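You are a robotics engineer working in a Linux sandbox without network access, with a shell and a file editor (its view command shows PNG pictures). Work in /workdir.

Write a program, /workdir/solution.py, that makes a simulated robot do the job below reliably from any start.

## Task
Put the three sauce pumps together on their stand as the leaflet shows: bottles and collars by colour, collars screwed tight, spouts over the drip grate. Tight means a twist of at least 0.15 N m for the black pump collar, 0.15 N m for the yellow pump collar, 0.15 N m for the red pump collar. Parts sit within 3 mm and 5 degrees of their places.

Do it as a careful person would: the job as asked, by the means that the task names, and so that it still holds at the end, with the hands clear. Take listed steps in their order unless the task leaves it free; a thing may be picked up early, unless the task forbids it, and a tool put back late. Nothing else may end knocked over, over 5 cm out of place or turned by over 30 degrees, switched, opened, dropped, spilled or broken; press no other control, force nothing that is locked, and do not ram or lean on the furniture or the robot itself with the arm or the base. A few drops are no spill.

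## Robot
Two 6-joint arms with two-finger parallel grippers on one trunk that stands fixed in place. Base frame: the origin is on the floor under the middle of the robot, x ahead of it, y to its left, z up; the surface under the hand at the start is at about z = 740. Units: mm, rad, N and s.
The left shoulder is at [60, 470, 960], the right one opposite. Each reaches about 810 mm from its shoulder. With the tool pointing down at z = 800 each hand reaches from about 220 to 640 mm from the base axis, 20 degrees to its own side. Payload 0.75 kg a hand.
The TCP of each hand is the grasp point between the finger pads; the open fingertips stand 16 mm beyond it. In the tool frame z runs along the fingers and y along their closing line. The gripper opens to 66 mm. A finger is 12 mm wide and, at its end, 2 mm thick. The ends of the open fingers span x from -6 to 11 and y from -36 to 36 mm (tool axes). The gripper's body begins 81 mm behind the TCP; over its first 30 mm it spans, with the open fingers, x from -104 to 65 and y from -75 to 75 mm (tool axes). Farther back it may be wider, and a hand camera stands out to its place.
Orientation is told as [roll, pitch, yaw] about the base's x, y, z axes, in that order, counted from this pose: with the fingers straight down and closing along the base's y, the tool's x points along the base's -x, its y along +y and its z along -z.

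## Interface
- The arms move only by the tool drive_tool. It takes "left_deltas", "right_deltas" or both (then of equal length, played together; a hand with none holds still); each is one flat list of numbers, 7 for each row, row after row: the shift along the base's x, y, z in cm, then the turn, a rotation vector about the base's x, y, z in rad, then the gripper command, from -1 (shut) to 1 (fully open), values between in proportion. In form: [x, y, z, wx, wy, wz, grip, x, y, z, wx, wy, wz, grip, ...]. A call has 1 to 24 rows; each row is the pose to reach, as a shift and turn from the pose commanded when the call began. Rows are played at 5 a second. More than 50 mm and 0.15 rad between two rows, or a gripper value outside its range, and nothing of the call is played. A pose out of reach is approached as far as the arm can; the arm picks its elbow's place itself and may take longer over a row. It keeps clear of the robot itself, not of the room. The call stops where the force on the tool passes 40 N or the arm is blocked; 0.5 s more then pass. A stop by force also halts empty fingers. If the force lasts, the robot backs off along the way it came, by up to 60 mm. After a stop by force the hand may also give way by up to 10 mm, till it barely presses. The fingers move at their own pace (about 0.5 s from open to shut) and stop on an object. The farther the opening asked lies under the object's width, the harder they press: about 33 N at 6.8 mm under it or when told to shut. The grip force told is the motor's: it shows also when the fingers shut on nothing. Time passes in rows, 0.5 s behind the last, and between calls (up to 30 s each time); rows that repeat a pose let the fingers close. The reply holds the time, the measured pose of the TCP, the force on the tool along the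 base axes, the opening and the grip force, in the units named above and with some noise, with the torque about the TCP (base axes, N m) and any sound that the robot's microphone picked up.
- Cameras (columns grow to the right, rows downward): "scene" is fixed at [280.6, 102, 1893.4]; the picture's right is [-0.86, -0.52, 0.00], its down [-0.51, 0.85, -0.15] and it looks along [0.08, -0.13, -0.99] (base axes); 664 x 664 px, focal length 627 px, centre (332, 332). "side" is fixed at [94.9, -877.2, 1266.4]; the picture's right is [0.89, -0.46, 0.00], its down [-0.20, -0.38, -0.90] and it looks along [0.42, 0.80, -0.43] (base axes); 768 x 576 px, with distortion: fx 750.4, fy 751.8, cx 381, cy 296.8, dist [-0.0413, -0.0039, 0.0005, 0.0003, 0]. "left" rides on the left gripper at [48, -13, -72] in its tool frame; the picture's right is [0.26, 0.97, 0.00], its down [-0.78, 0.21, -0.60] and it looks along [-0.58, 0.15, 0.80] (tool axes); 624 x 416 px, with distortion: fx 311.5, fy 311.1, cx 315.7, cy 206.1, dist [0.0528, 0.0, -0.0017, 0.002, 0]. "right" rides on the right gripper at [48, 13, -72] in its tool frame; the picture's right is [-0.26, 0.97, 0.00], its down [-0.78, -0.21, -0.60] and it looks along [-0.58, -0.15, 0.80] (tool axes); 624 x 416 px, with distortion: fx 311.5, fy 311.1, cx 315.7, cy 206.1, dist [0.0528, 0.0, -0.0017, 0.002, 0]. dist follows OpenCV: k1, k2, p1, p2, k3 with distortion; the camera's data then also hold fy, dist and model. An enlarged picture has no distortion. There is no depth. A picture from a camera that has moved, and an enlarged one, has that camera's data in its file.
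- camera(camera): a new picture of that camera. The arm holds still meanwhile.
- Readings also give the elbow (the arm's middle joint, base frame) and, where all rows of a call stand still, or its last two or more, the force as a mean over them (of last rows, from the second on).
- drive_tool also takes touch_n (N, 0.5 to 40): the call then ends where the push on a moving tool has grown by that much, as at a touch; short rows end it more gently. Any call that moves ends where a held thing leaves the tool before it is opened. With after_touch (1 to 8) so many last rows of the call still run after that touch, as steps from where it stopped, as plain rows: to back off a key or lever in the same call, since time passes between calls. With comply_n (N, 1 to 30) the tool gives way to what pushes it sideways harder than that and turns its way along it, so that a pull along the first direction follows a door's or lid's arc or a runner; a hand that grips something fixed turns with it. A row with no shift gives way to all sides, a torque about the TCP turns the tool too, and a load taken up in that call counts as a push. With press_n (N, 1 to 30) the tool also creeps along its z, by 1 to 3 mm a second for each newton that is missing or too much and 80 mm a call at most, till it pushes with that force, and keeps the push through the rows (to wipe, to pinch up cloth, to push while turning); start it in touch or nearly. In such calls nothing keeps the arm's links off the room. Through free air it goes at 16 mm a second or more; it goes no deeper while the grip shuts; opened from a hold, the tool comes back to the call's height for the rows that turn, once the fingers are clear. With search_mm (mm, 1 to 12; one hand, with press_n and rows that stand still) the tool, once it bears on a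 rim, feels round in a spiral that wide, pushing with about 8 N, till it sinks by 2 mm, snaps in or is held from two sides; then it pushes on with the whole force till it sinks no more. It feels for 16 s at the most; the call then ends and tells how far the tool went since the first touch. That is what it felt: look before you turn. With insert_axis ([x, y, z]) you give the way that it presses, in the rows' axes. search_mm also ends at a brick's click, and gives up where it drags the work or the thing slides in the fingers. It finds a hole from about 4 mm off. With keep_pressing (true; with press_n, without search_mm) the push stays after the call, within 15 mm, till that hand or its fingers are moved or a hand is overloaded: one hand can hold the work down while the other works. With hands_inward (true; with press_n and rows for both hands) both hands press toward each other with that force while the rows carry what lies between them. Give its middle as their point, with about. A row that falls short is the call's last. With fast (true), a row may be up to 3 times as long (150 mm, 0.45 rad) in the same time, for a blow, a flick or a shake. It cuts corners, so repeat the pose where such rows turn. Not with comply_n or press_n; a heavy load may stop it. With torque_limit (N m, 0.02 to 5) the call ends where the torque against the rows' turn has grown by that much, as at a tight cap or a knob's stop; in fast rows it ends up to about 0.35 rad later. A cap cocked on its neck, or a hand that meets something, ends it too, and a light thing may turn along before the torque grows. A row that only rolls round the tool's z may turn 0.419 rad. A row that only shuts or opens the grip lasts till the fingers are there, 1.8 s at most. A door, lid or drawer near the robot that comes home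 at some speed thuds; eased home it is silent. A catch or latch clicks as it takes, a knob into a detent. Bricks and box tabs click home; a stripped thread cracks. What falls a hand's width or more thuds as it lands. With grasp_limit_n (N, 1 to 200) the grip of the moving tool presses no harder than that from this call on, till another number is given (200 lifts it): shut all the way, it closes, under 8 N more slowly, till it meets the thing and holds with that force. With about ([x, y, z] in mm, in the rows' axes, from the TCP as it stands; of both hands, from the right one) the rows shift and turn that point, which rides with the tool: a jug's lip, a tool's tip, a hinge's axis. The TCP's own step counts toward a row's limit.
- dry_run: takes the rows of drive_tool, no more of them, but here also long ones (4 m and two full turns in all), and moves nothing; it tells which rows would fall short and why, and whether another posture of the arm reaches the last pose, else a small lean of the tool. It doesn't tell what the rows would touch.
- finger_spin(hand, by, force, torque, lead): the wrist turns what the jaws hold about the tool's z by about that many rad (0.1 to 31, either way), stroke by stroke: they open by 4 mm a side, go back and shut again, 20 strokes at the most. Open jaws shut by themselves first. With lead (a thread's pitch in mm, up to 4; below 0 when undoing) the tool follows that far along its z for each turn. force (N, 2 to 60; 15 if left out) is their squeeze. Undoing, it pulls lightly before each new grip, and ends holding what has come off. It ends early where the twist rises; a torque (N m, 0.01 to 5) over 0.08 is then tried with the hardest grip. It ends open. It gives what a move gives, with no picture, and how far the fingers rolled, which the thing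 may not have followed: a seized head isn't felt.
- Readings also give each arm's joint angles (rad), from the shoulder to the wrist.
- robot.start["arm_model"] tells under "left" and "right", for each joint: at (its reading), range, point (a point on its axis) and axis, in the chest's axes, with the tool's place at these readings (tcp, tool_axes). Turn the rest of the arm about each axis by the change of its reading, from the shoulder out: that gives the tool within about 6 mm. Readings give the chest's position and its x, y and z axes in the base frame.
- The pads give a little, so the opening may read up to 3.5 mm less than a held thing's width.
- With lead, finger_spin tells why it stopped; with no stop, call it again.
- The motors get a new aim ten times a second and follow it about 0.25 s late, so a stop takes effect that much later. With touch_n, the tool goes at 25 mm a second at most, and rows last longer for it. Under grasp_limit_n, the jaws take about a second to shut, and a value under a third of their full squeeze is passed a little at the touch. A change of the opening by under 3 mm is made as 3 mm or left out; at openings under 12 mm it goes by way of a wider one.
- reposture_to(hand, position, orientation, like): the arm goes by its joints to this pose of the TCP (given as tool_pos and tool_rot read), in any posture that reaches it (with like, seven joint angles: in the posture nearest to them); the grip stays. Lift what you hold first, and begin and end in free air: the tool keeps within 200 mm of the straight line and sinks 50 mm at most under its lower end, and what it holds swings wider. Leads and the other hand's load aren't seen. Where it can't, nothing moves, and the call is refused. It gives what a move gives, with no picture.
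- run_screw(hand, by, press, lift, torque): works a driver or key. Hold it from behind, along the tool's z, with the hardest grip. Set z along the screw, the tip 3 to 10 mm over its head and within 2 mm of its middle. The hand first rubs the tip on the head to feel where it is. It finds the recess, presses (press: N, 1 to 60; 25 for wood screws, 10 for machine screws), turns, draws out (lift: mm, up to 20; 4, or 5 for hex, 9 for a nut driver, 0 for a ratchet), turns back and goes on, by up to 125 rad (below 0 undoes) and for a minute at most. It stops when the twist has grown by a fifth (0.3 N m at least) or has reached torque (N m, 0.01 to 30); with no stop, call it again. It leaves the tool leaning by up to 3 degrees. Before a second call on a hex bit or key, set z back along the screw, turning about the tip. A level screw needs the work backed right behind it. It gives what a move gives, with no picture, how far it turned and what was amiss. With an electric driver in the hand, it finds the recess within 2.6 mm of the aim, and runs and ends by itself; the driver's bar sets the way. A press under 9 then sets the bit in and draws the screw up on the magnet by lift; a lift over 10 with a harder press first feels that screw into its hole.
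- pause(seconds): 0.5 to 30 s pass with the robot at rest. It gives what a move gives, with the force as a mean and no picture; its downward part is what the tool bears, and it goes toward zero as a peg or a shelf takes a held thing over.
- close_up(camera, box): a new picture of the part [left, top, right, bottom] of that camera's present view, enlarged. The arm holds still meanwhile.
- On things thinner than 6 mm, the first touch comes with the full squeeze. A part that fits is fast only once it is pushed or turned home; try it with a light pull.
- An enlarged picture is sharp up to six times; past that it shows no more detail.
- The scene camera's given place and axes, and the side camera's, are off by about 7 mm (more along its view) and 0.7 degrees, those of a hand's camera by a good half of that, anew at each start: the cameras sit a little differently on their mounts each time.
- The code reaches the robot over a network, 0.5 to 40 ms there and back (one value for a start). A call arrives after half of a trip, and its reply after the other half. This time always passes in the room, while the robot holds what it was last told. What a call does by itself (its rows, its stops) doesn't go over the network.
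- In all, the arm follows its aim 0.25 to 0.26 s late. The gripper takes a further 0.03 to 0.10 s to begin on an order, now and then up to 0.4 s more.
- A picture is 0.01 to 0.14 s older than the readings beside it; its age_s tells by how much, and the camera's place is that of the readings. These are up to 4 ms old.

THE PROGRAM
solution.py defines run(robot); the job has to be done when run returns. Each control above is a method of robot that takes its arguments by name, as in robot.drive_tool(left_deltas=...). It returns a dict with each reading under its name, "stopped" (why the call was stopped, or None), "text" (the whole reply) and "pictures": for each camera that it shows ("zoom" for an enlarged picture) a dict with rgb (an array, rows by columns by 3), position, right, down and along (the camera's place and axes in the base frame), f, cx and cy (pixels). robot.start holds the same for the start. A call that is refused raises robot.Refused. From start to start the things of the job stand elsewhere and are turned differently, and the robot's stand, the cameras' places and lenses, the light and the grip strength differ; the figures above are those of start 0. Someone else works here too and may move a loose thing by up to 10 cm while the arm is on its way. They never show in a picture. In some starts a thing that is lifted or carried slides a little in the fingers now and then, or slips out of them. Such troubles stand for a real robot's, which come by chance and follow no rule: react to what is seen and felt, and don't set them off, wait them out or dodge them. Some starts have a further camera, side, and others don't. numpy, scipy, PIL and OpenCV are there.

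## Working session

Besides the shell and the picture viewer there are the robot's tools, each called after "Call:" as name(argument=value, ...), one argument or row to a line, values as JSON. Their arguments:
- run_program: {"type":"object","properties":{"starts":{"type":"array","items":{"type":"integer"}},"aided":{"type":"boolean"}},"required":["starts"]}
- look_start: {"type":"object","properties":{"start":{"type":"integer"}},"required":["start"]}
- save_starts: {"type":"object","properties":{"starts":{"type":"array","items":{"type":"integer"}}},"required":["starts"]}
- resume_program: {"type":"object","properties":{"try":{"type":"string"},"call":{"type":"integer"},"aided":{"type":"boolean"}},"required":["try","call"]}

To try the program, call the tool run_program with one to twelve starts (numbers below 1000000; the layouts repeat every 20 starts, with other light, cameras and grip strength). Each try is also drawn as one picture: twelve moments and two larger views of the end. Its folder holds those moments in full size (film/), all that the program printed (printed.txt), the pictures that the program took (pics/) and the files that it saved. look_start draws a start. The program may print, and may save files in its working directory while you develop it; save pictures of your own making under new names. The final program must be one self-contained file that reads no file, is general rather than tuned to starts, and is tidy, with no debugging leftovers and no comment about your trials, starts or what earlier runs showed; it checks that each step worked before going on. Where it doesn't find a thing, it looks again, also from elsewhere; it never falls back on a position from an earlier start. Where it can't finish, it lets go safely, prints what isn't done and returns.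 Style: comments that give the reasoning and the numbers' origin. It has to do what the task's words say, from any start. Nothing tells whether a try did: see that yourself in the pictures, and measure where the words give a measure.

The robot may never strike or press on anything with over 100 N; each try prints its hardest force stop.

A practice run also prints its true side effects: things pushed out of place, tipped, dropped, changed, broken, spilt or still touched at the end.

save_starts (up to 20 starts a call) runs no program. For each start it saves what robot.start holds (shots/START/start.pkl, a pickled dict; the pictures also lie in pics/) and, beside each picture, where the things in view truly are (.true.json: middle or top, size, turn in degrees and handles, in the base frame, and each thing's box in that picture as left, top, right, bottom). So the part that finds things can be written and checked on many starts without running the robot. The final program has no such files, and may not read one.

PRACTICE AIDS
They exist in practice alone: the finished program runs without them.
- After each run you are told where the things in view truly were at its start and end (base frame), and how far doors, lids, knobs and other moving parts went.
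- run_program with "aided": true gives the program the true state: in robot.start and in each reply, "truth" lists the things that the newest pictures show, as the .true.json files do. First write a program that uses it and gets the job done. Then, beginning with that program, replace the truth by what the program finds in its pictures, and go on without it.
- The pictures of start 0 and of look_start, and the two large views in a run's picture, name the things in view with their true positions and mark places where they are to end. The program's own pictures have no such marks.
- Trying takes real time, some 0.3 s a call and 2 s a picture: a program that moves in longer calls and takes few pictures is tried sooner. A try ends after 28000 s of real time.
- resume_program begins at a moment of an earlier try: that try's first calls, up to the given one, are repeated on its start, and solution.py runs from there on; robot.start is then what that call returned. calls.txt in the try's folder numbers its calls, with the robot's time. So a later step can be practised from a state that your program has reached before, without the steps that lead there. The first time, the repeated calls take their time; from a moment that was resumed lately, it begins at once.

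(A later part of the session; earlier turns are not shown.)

View /workdir/pics/a.png

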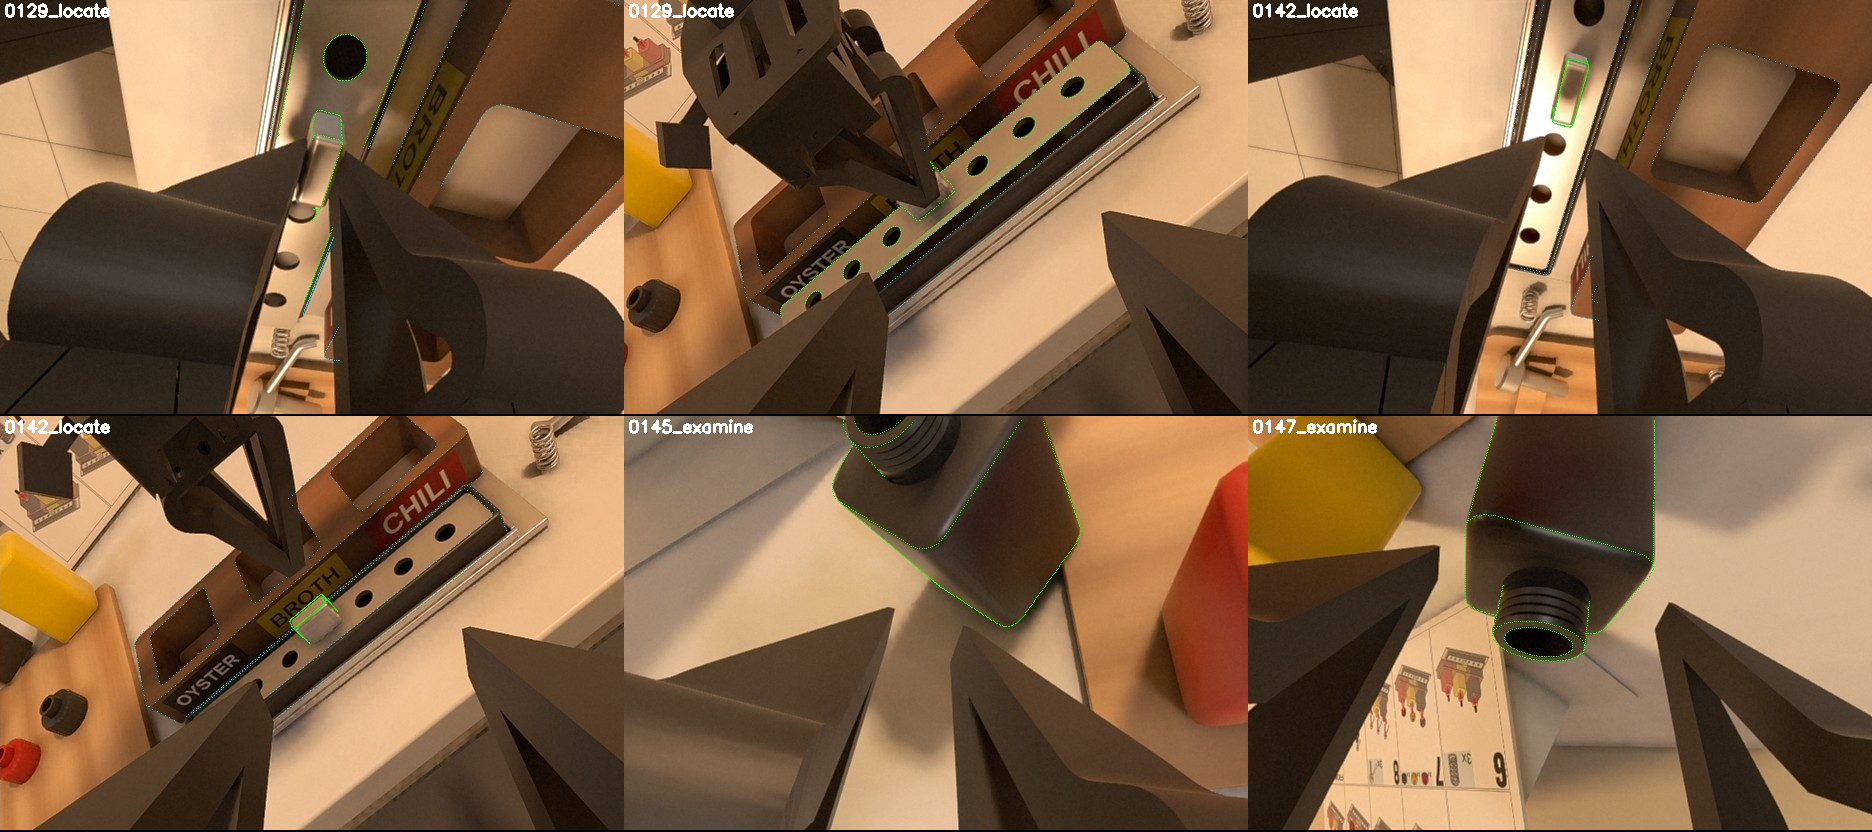

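```bash
cd /workdir; ls; wc -l src/*.py dev/*.py; cat build.sh
```

```text
build.sh
dev
old
pics
runs
shots
solution.py
src
start0
   178 src/a_geometry.py
   146 src/b_shapes.py
   112 src/b_things.py
   351 src/c_vision.py
   218 src/d_arm.py
   175 src/e_calibration.py
   182 src/f_world.py
   218 src/g_planning.py
   209 src/h_handling.py
   217 src/i_fitting.py
    14 dev/an1.py
     9 dev/an10.py
    37 dev/an11.py
    10 dev/an12.py
    15 dev/an13.py
    18 dev/an14.py
    24 dev/an15.py
    38 dev/an16.py
    59 dev/an17.py
    51 dev/an18.py
    10 dev/an19.py
    69 dev/an2.py
    17 dev/an20.py
    32 dev/an21.py
    16 dev/an22.py
     6 dev/an23.py
    25 dev/an24.py
    37 dev/an3.py
    14 dev/an4.py
    21 dev/an5.py
     7 dev/an6.py
     5 dev/an7.py
    14 dev/an8.py
     6 dev/an9.py
   106 dev/devtools.py
    48 dev/dims.py
    35 dev/e1.py
    36 dev/e2.py
    47 dev/e3.py
    22 dev/e4.py
    35 dev/e5.py
    34 dev/e6.py
    31 dev/e7.py
    11 dev/j1.py
    17 dev/j2.py
    35 dev/kin.py
  2112 dev/lib.py
    19 dev/m1.py
     5 dev/m2.py
    49 dev/m3.py
    15 dev/m4.py
    18 dev/m5.py
    20 dev/m6.py
     8 dev/m7.py
    43 dev/p1.py
    13 dev/p2.py
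    33 dev/p3.py
    14 dev/r1.py
    10 dev/sh.py
    20 dev/v1.py
    10 dev/x1.py
    22 dev/x2.py
    21 dev/x3.py
  5449 total
#!/bin/bash
# ./build.sh            -> final solution.py ; ./build.sh exp.py -> dev solution with experiment
cd /workdir
cat src/*.py dev/devtools.py > dev/lib.py
if [ -z "$1" ]; then cat src/*.py > solution.py; else cat dev/lib.py "$@" > solution.py; fi
python3 -m py_compile solution.py && rm -rf __pycache__
```

```bash
cd /workdir; cat src/a_geometry.py src/b_shapes.py src/b_things.py
```

```text
import dataclasses
import functools
import itertools

import cv2
import numpy as np
from scipy.optimize import least_squares
from scipy.spatial import ConvexHull
from scipy.spatial.transform import Rotation

cv2.setNumThreads(1)

# ---------------------------------------------------------------------------
# Poses are 4 x 4 matrices in the base frame; lengths in mm, angles in rad.
# ---------------------------------------------------------------------------

X, Y, Z = np.eye(3)
DOWN = np.diag([-1.0, 1.0, -1.0])  # the tool's axes at orientation [0, 0, 0]
TABLE = 740.0                      # height of the table top, from the robot's description
rad = np.radians
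norm = np.linalg.norm


class Trouble(Exception):
    """A step did not work; the message says what was seen or felt."""


def unit(v):
    v = np.asarray(v, float)
    return v / np.maximum(norm(v, axis=-1, keepdims=True), 1e-12)


def rotation(vector):
    return cv2.Rodrigues(np.asarray(vector, float))[0]


def rotvec(R):
    return Rotation.from_matrix(R).as_rotvec()


def rx(a):
    c, s = np.cos(a), np.sin(a)
    return np.array([[1, 0, 0], [0, c, -s], [0, s, c]])


def ry(a):
    c, s = np.cos(a), np.sin(a)
    return np.array([[c, 0, s], [0, 1, 0], [-s, 0, c]])


def rz(a):
    c, s = np.cos(a), np.sin(a)
    return np.array([[c, -s, 0], [s, c, 0], [0, 0, 1]])


def pose(p=(0, 0, 0), R=np.eye(3)):
    T = np.eye(4)
    T[:3, :3], T[:3, 3] = R, p
    return T


def inverse(T):
    return pose(-T[:3, :3].T @ T[:3, 3], T[:3, :3].T)


def apply(T, points):
    return np.asarray(points) @ T[:3, :3].T + T[:3, 3]


def shifted(T, by):
    T = T.copy()
    T[..., :3, 3] += by
    return T


def backed(T, distance):
    """A tool pose drawn back along the fingers."""
    return shifted(T, -distance * T[..., :3, 2])


def nudged(T, step):
    """T shifted by step[:3] and turned about its own origin by step[3:] (base axes)."""
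    return pose(T[:3, 3] + step[:3], rotation(step[3:]) @ T[:3, :3])


def turn_about(point, R):
    return pose(point - R @ point, R)


def gap(A, B):
    """The step that takes pose A to pose B."""
    return np.r_[B[:3, 3] - A[:3, 3], rotvec(B[:3, :3] @ A[:3, :3].T)]


def frame(z, x):
    """Axes with this z, and with x as near to the given one as can be."""
    z = unit(z)
    y = unit(np.cross(z, x))
    return np.column_stack([np.cross(y, z), y, z])


def angle(a, b):
    return np.arccos(np.clip(unit(a) @ unit(b), -1, 1))


def heading(v):
    return np.arctan2(v[1], v[0])


def wrap(a, period=2 * np.pi):
    return (a + period / 2) % period - period / 2


# ---------------------------------------------------------------------------
# Kinematics. The lengths and ranges are those of robot.start["arm_model"].
# Joint vectors leave out the fixed third reading, and the left arm's mirrored
# joints are negated, so that one set of formulas serves both arms.
# ---------------------------------------------------------------------------

SIDE = {"left": 1, "right": -1}
MIRROR = {"left": np.array([-1, 1, 1, -1, 1, -1]), "right": np.ones(6)}
SHOULDER = {hand: np.array([60.0, 470.0 * s, 960.0]) for hand, s in SIDE.items()}
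UPPER_ARM = np.array([59.55, 0.0, 300.0])
FOREARM, HAND = 300.0, 199.8
LOWEST = np.array([-3.054, -1.815, 0.035, -3.054, -1.833, -3.054])
HIGHEST = np.array([3.054, 1.222, 3.107, 3.054, 2.199, 3.054])
WRIST_TO_TOOL = ry(np.pi / 2)


def links(base, q):
    """The poses of the forearm (at the elbow, x along it) and of the tool, for a shoulder at base."""
    R = rz(q[0]) @ ry(q[1])
    forearm = pose(base + R @ UPPER_ARM, R @ ry(q[2] - np.pi / 2))
    R = forearm[:3, :3] @ rx(q[3]) @ ry(q[4]) @ rx(q[5])
    return forearm, pose(apply(forearm, X * FOREARM) + R[:, 0] * HAND, R @ WRIST_TO_TOOL)


def forward(base, q):
    return links(base, q)[1]


def posture(base, T):
    """The joint vectors, elbow up and wrist bent down, for tool poses; NaN out of reach."""
    wrist = T[..., :3, 3] - T[..., :3, 2] * HAND - base
    out, span, upper = norm(wrist[..., :2], axis=-1), norm(wrist, axis=-1), norm(UPPER_ARM)
    span = np.where((span > 60) & (span < upper + FOREARM - 1), span, np.nan)
    rise = np.arctan2(wrist[..., 2], out) + np.arccos((upper**2 + span**2 - FOREARM**2) / (2 * upper * span))
    pitch = np.arctan2(upper * np.sin(rise) - wrist[..., 2], out - upper * np.cos(rise))
    waist, shoulder = np.arctan2(wrist[..., 1], wrist[..., 0]), np.arctan2(UPPER_ARM[2], UPPER_ARM[0]) - rise
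    along = np.stack([np.cos(waist) * np.cos(pitch), np.sin(waist) * np.cos(pitch), -np.sin(pitch)], -1)
    across = np.stack([-np.sin(waist), np.cos(waist), 0 * waist], -1)
    M = np.stack([along, across, np.cross(along, across)], -2) @ T[..., :3, :3] @ WRIST_TO_TOOL.T
    return np.stack([waist, shoulder, pitch - shoulder + np.pi / 2, np.arctan2(M[..., 1, 0], -M[..., 2, 0]),
                     np.arccos(np.clip(M[..., 0, 0], -1, 1)), np.arctan2(M[..., 0, 1], M[..., 0, 2])], -1)


def posture_near(base, T, like):
    return like + wrap(posture(base, T) - like)


def jacobian(q):
    T = forward(0, q)
    return np.column_stack([gap(T, forward(0, q + 1e-5 * d)) / 1e-5 for d in np.eye(6)])


def workable(q, spare=0.08):
    """Inside the ranges, and clear of the stretched elbow and of the straight wrist,
    where small moves of the tool need large ones of the joints."""
    return (np.all((q > LOWEST + spare) & (q < HIGHEST - spare), -1)
            & (q[..., 2] > 0.36 + spare) & (q[..., 4] > 0.17 + spare))


def strain(q):
    """A cost that grows toward those bounds, and with a twisted wrist."""
    twists = np.abs(q[..., [3, 5]])
    cost = (3 * np.maximum(0.85 - q[..., 2], 0) + 3 * np.maximum(0.6 - q[..., 4], 0)
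            + 2 * np.maximum(twists - 2.5, 0).sum(-1) + twists @ [0.1, 0.03])
    return np.where(workable(q, 0.12), cost, np.inf)


# ---------------------------------------------------------------------------
# Shapes: unions of convex solids, with the rims of holes drawn on as marks.
# One description serves for fitting to pictures and for keeping clear.
# ---------------------------------------------------------------------------

def ring(z, radius, half=(0, 0), at=(0, 0)):
    """A circle at the height z; with half sizes, a rectangle with corners of that radius."""
    turn = np.linspace(0, np.pi / 2, 5 if any(half) else 9)
    quarter = np.column_stack([np.cos(turn), np.sin(turn)]) * radius + np.maximum(np.subtract(half, radius), 0)
    flat = np.vstack([quarter, quarter[::-1] * [-1, 1], -quarter, quarter[::-1] * [1, -1]]) + at
    return np.column_stack([flat, np.full(len(flat), float(z))])


def lathe(*profile):
    """The points of a round solid, from pairs of height and radius."""
    return np.vstack([ring(z, radius) for z, radius in profile])


def slab(low, high, half, corner, at=(0, 0)):
    return np.vstack([ring(z, corner, half, at) for z in (low, high)])


def block(xs, ys, zs):
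    return np.array(list(itertools.product(xs, ys, zs)), float)


def rod(a, b, radius):
    along = np.subtract(b, a)
    return apply(pose(a, frame(along, X)), lathe((0, radius), (norm(along), radius)))


class Shape:
    def __init__(self, solids, marks=(), coil=None, blur=0.15):
        """coil is the centre line and the radius of a wire, drawn in place of the solids.
        blur is how far (mm) highlights and rounded edges move the outline in a picture."""
        self.blur = blur
        self.hulls = [ConvexHull(points) for points in solids]
        self.corners = np.vstack([hull.points[hull.vertices] for hull in self.hulls])
        self.middle, self.half = (self.corners.min(0) + self.corners.max(0)) / 2, np.ptp(self.corners, axis=0) / 2
        self.radius = norm(self.corners - self.middle, axis=1).max()
        planes = [np.unique(np.round(hull.equations, 5), axis=0) for hull in self.hulls]
        self.planes, self.firsts = np.vstack(planes), np.cumsum([0] + [len(p) for p in planes[:-1]])
        # An edge is its two ends and the normals of its two faces. Marks get opposite normals,
        # which makes them count from every side.
        edges = [[a, b, Z, -Z] for loop in marks for a, b in zip(loop, np.roll(loop, -1, 0))]
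        self.wire = coil[1] if coil else 0.0
        if coil:
            edges += [[a, b, Z, -Z] for a, b in zip(coil[0], coil[0][1:])]
        for hull in [] if coil else self.hulls:
            normals = hull.equations[:, :3]
            for (i, k), j in np.ndenumerate(hull.neighbors):
                if i < j and normals[i] @ normals[j] < 0.9999:
                    edges.append([*hull.points[np.delete(hull.simplices[i], k)], normals[i], normals[j]])
        self.edges = np.array(edges)
        self.sharp = (self.edges[:, 2] * self.edges[:, 3]).sum(1) < np.cos(rad(50))

    def skin(self):
        """Points on the surface, 2.5 mm apart (farther on large things)."""
        step = max(2.5, self.radius / 28)
        triangles = np.vstack([hull.points[hull.simplices] for hull in self.hulls])
        area = norm(np.cross(triangles[:, 1] - triangles[:, 0], triangles[:, 2] - triangles[:, 0]), axis=1) / 2
        chance = np.random.default_rng(0)
        count = int(6 * area.sum() / step**2)
        points = np.einsum("nk,nkd->nd", chance.dirichlet([1, 1, 1], count),
                           triangles[chance.choice(len(area), count, p=area / area.sum())])
        rims = self.edges[self.sharp]
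        points = np.vstack([self.corners, *np.linspace(rims[:, 0], rims[:, 1], 60), points])
        return points[np.unique(np.floor(points / step), axis=0, return_index=True)[1]]

    def core(self):
        """A few points well inside."""
        chance = np.random.default_rng(0)
        points = self.middle + self.half * chance.uniform(-1, 1, (4000, 3))
        depth = self.distance(points)
        return points[depth < 0.3 * depth.min()][:24]

    def distance(self, points):
        """How far these points lie outside (negative: inside); too small off the corners."""
        heights = points @ self.planes[:, :3].T + self.planes[:, 3]
        return np.maximum.reduceat(heights, self.firsts, axis=-1).min(-1)

    def hides(self, eye, points, grown=-0.3):
        """Whether the solids, grown by so much, stand between the eye and each point."""
        rate = (points - eye) @ self.planes[:, :3].T
        at = (grown - self.planes[:, :3] @ eye - self.planes[:, 3]) / np.where(rate == 0, 1e-9, rate)
        enter = np.maximum.reduceat(np.where(rate < 0, at, 0), self.firsts, axis=1)
        leave = np.minimum.reduceat(np.where(rate < 0, 1, at), self.firsts, axis=1)
        return (enter < np.minimum(leave, 1)).any(1)

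    def showing(self, eye):
        """The running length, as seen from there, of the edges that face the eye or bound the shape."""
        a, b, first, second = self.edges.transpose(1, 0, 2)
        sight = unit(eye - a)
        facing = (first * sight).sum(1) > 0, (second * sight).sum(1) > 0
        return np.cumsum(norm(np.cross(b - a, sight), axis=1) * ((facing[0] != facing[1]) | (self.sharp & facing[0])))

    def outline(self, eye, count):
        """Points and directions of the edges that show from there, evenly spread as seen."""
        a, b, ends = self.edges[:, 0], self.edges[:, 1], self.showing(eye)
        at = (np.arange(count) + 0.5) * ends[-1] / count
        which = np.searchsorted(ends, at)
        starts = np.r_[0, ends][which]
        along = (b - a)[which]
        points = a[which] + along * ((at - starts) / (ends[which] - starts))[:, None]
        if self.wire:
            return points + self.wire * unit(np.cross(along, eye - points)) * (-1) ** np.arange(count)[:, None], unit(along)
        seen = ~self.hides(eye, points)
        return points[seen], unit(along[seen])


def clearance(moving, obstacles, enough=10.0, floor=TABLE):
    """The least gap between two lists of shapes with poses, or to the table; at most enough."""
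    least = enough
    for shape, T in moving:
        least = min(least, (shape.corners @ T[2, :3]).min() + T[2, 3] - floor)
        back = inverse(T)
        for other, place in obstacles:
            into = back @ place
            pairs = (shape, other, into), (other, shape, inverse(into))
            if all(np.all(np.abs(apply(M, b.middle) - a.middle) < a.half + np.abs(M[:3, :3]) @ b.half + least) for a, b, M in pairs):
                for a, b, M in pairs:
                    points = apply(M, b.skin)
                    points = points[np.all(np.abs(points - a.middle) < a.half + max(least, 0), axis=1)]
                    least = min(least, a.distance(points).min(initial=least))
    return least


# The hand in its tool frame, as measured in pictures of it: a finger, which tapers to its tip,
# and the slide's housing with the camera, the block opposite that, and the wrist.
TIP = np.array([2.0, 0.0, 16.0])
FINGERS = [Shape([np.vstack([block((-5, 9), (0, 2.5 * s), [16]), block((-24, 31), (7 * s, 31 * s), [-62])])]) for s in (1, -1)]
PALM = Shape([block((-35, 37), (-76, 76), (-112, -62)), block((36, 68), (-28, 28), (-110, -74)),
              block((-112, -35), (-33, 33), (-140, -82)), block((-45, 45), (-40, 40), (-235, -112))])
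ARM_TUBE = Shape([block((-30, FOREARM + 30), (-38, 38), (-35, 35))])


def fingers(T, opening):
    return [(finger, shifted(T, T[:3, 1] * s * opening / 2)) for finger, s in zip(FINGERS, (1, -1))]


def gripper(T, opening):
    return [*fingers(T, opening), (PALM, T)]


# ---------------------------------------------------------------------------
# The things of the job, with the sizes measured in enlarged pictures of them.
# Each has its origin under its middle, and z up as it stands when fitted.
# ---------------------------------------------------------------------------

ROUND = [rz(a) @ Y for a in np.arange(36) * np.pi / 18]  # closing lines across something round


class Kind:
    """symmetry is how often the shape repeats in a turn about z (0: it is round).
    A rest is a direction of the thing that may point up as it lies about; odd rests are rarer.
    The first rests, flat in number, are those on the bare table.
    A grip is a point, the closing lines through it, the width there, how far the fingertips
    go beyond the point, and a cost.
    seat is the height of the fitted thing over the table, mouth how far above that it meets
    the opening that it goes into, and entry how deep it must be in before it is let go.
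    The landmark is the part of the shape whose edges are trusted in a close look."""

    def __init__(self, name, shape, symmetry, rests, odd_rests=(), grips=(), flat=1, seat=0.0, mouth=0.0, entry=0.0, landmark=None):
        self.name, self.shape, self.symmetry, self.rests, self.odd_rests = name, shape, symmetry, rests, odd_rests
        self.landmark = landmark or shape
        self.grips, self.flat, self.seat, self.mouth, self.entry = grips, flat, seat, mouth, entry

    def grasps(self):
        """The tool's poses in the thing's frame, pointed in steps of 10 degrees about each closing
        line, and for each of them the width and the cost. Those are left out in which the
        hand would meet another part of the thing first."""
        poses, numbers, own = [], [], [(self.shape, np.eye(4))] * (self is not STAND)
        for point, lines, width, depth, cost in self.grips:
            for a in np.arange(36) * np.pi / 18:
                for y in lines:
                    R = frame(y, Z if abs(y[2]) < 0.9 else Y)[:, [1, 2, 0]] @ ry(a)
                    T = pose(point + R @ (Z * depth - TIP), R)
                    if self.symmetry or y is lines[0]:
                        free = clearance(gripper(T, width + 1), own, 0, -np.inf) >= 0
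                    if free:
                        poses.append(T)
                        numbers.append((width, cost))
        return np.array(poses), *np.transpose(numbers)

    def turns(self, free=False):
        """The turns about z that leave it as it is; if free, any."""
        count = 18 if free or not self.symmetry else self.symmetry
        turns = np.array([pose(R=rz(2 * np.pi * k / count)) for k in range(count)])
        if self.shape.wire:  # a spring may also go in end for end
            return np.vstack([turns, turns @ pose(2 * self.shape.middle, rx(np.pi))])
        return turns


def leaning(*degrees):
    return [ry(rad(d)) @ Z for d in degrees]


POCKETS = {"black": (-85, 28.5), "yellow": (0, 28.5), "red": (85, 28.5)}  # as on the leaflet and the labels
PLATE, BLOCK_TOP, GUTTER_Y, NECK_TOP = 6.0, 34.0, -43.5, 108.0

# The plate and the gutter's frame are bright metal, whose highlights shift their edges.
_block = slab(PLATE, BLOCK_TOP, (128, 37), 5, (0, 28.5))
_pockets = [ring(BLOCK_TOP, 4.7, (28, 28), at) for at in POCKETS.values()]
STAND = Kind("stand", Shape([block((-130, 130), (-67, 67), (0, PLATE)), _block], _pockets + [ring(10, 0.1, (113, 20), (0, GUTTER_Y))]),
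             1, [Z], grips=[((x, 28.5, 24), [X, -X], 29, 4, 0) for x in (-42.5, 42.5)], landmark=Shape([_block], _pockets))

GUTTER = Kind("gutter", Shape([np.vstack([ring(0, 2, (110.1, 17.1)), slab(1, 16, (111, 18), 3), ring(17, 2, (110.1, 17.1))])],
                              [ring(17, 1.5, (108.4, 15.4))], blur=0.4), 2, [Z], [Y],
              [((0, 0, 13), [Y, -Y], 36, 3.5, 0), ((0, 0, 8.5), [Z, -Z], 17, 2, 1)], seat=PLATE, mouth=4, entry=3.5)

GRATE = Kind("grate", Shape([slab(0, 3, (107, 14), 3), slab(3, 21, (12, 4), 1.2)],
                            [ring(3, 6, at=(28 * k, 0)) for k in (-3, -2, -1, 1, 2, 3)]), 2, [Z], [(0, 0.87, -0.5)],
             [((0, 0, 13), [Y, -Y], 8, 5, 0)], seat=PLATE + 12, mouth=5, entry=3)

BOTTLE = Kind("bottle", Shape(
    [np.vstack([ring(0, 6.5, (25, 25)), slab(2.5, 81.5, (27.5, 27.5), 8), ring(84.5, 8, (22, 22))]),
     lathe((82, 14.5), (102, 14.5))], [ring(102, 10.75)]), 4, [Z, X],
    [rz(a) @ up for up in leaning(10) for a in np.arange(8) * np.pi / 4] + leaning(84, 96),
    [((0, 0, 68), [X, Y, -X, -Y], 55, 6, 0), ((0, 0, 94), ROUND, 29, 5, 0.6)], flat=2, seat=PLATE, mouth=28, entry=26)

BARREL = Kind("barrel", Shape([lathe((0, 4), (50, 4)), lathe((50, 4), (56, 10), (90, 10)), lathe((90, 13.5), (93, 13.5))],
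                              [ring(93, 6.65)]), 0, leaning(86, 0, 55, 120), leaning(25, 40, 70, 103, 135, 150, 180),
              [((0, 0, z), ROUND, 20, 4.5, (76 - z) / 30) for z in (66, 71, 76)] + [((0, 0, 91.5), ROUND, 27, 7, 0.5)],
              seat=NECK_TOP - 90, mouth=90, entry=55)

_turns = np.linspace(0, 7 * 2 * np.pi, 170)
SPRING = Kind("spring", Shape([lathe((0, 6), (22, 6))], coil=(
    np.column_stack([5.4 * np.cos(_turns), 5.4 * np.sin(_turns), np.linspace(0.6, 21.4, len(_turns))]), 0.6)), 0, [Z, X],
    leaning(45), [((0, 0, z), ROUND, 12, depth, cost) for z in (5.5, 16.5) for depth, cost in ((3.5, 0), (1, 0.4))],
    flat=2, seat=NECK_TOP + 3 - 35, mouth=35, entry=5,
    landmark=Shape([lathe((0, 5.4), (0.6, 6), (21.4, 6), (22, 5.4))], [ring(0, 4.7), ring(22, 4.7)], blur=0.3))

COLLAR = Kind("collar", Shape([lathe((0, 18.6), (17, 18.6)), lathe((17, 9.7), (24, 9.7))],
                              [ring(24, 6.5), ring(0, 15)]), 0, [Z], [X, -Z, *leaning(15)],
              [((0, 0, 10), ROUND, 37.2, 5, 0)], seat=NECK_TOP + 3 - 15, mouth=15, entry=3)

HEAD = Kind("head", Shape(  # the spout points along -y, as it does on the stand
    [lathe((0, 4.8), (1.2, 6), (45.3, 6)), lathe((45.3, 11.8), (46.5, 13), (58.8, 13), (60, 11.8)),
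     rod((0, -10, 52.3), (0, -62, 52.3), 3.4), rod((0, -62, 52.3), (0, -69.4, 43.4), 3.4)], blur=0.25), 1,
    [(1, 0.15, 0.15), (-1, 0.15, 0.15), Z],
    [d for d in itertools.product((-1, 0, 1), repeat=3) if any(d)],
    [((0, 0, 53), [X, -X], 26, 5, 0)] + [((0, 0, z), ROUND, 12, 3.5, 0.3 + (34 - z) / 30) for z in (22, 26, 30, 34)],
    flat=2, seat=NECK_TOP - 10, mouth=22, entry=6)

BOARD = Kind("board", Shape([slab(0, 8, (160, 135), 14.5)]), 2, [Z])

_rails = ((90, 15, 38, 4.3), (20, 15, 30, 6.4), (-109, 12.5, 12, 6.4))  # x, half width, top, holes' radius
RACK = Kind("rack", Shape(
    [slab(0, 8, (160, 135), 14.5)] + [block((x - w, x + w), (-119, 119), (8, top)) for x, w, top, _ in _rails],
    [ring(top, r, at=(x, y)) for x, _, top, r in _rails for y in (-85, 0, 85)]), 1, [Z])

# An A3 sheet that leans back at 60 degrees on a prop; the origin is the middle of its foot.
LEAFLET = Kind("leaflet", Shape([np.vstack([block((0, 220), (-220, 220), [0]), block([149], (-220, 220), [257])])]), 1, [Z])
```

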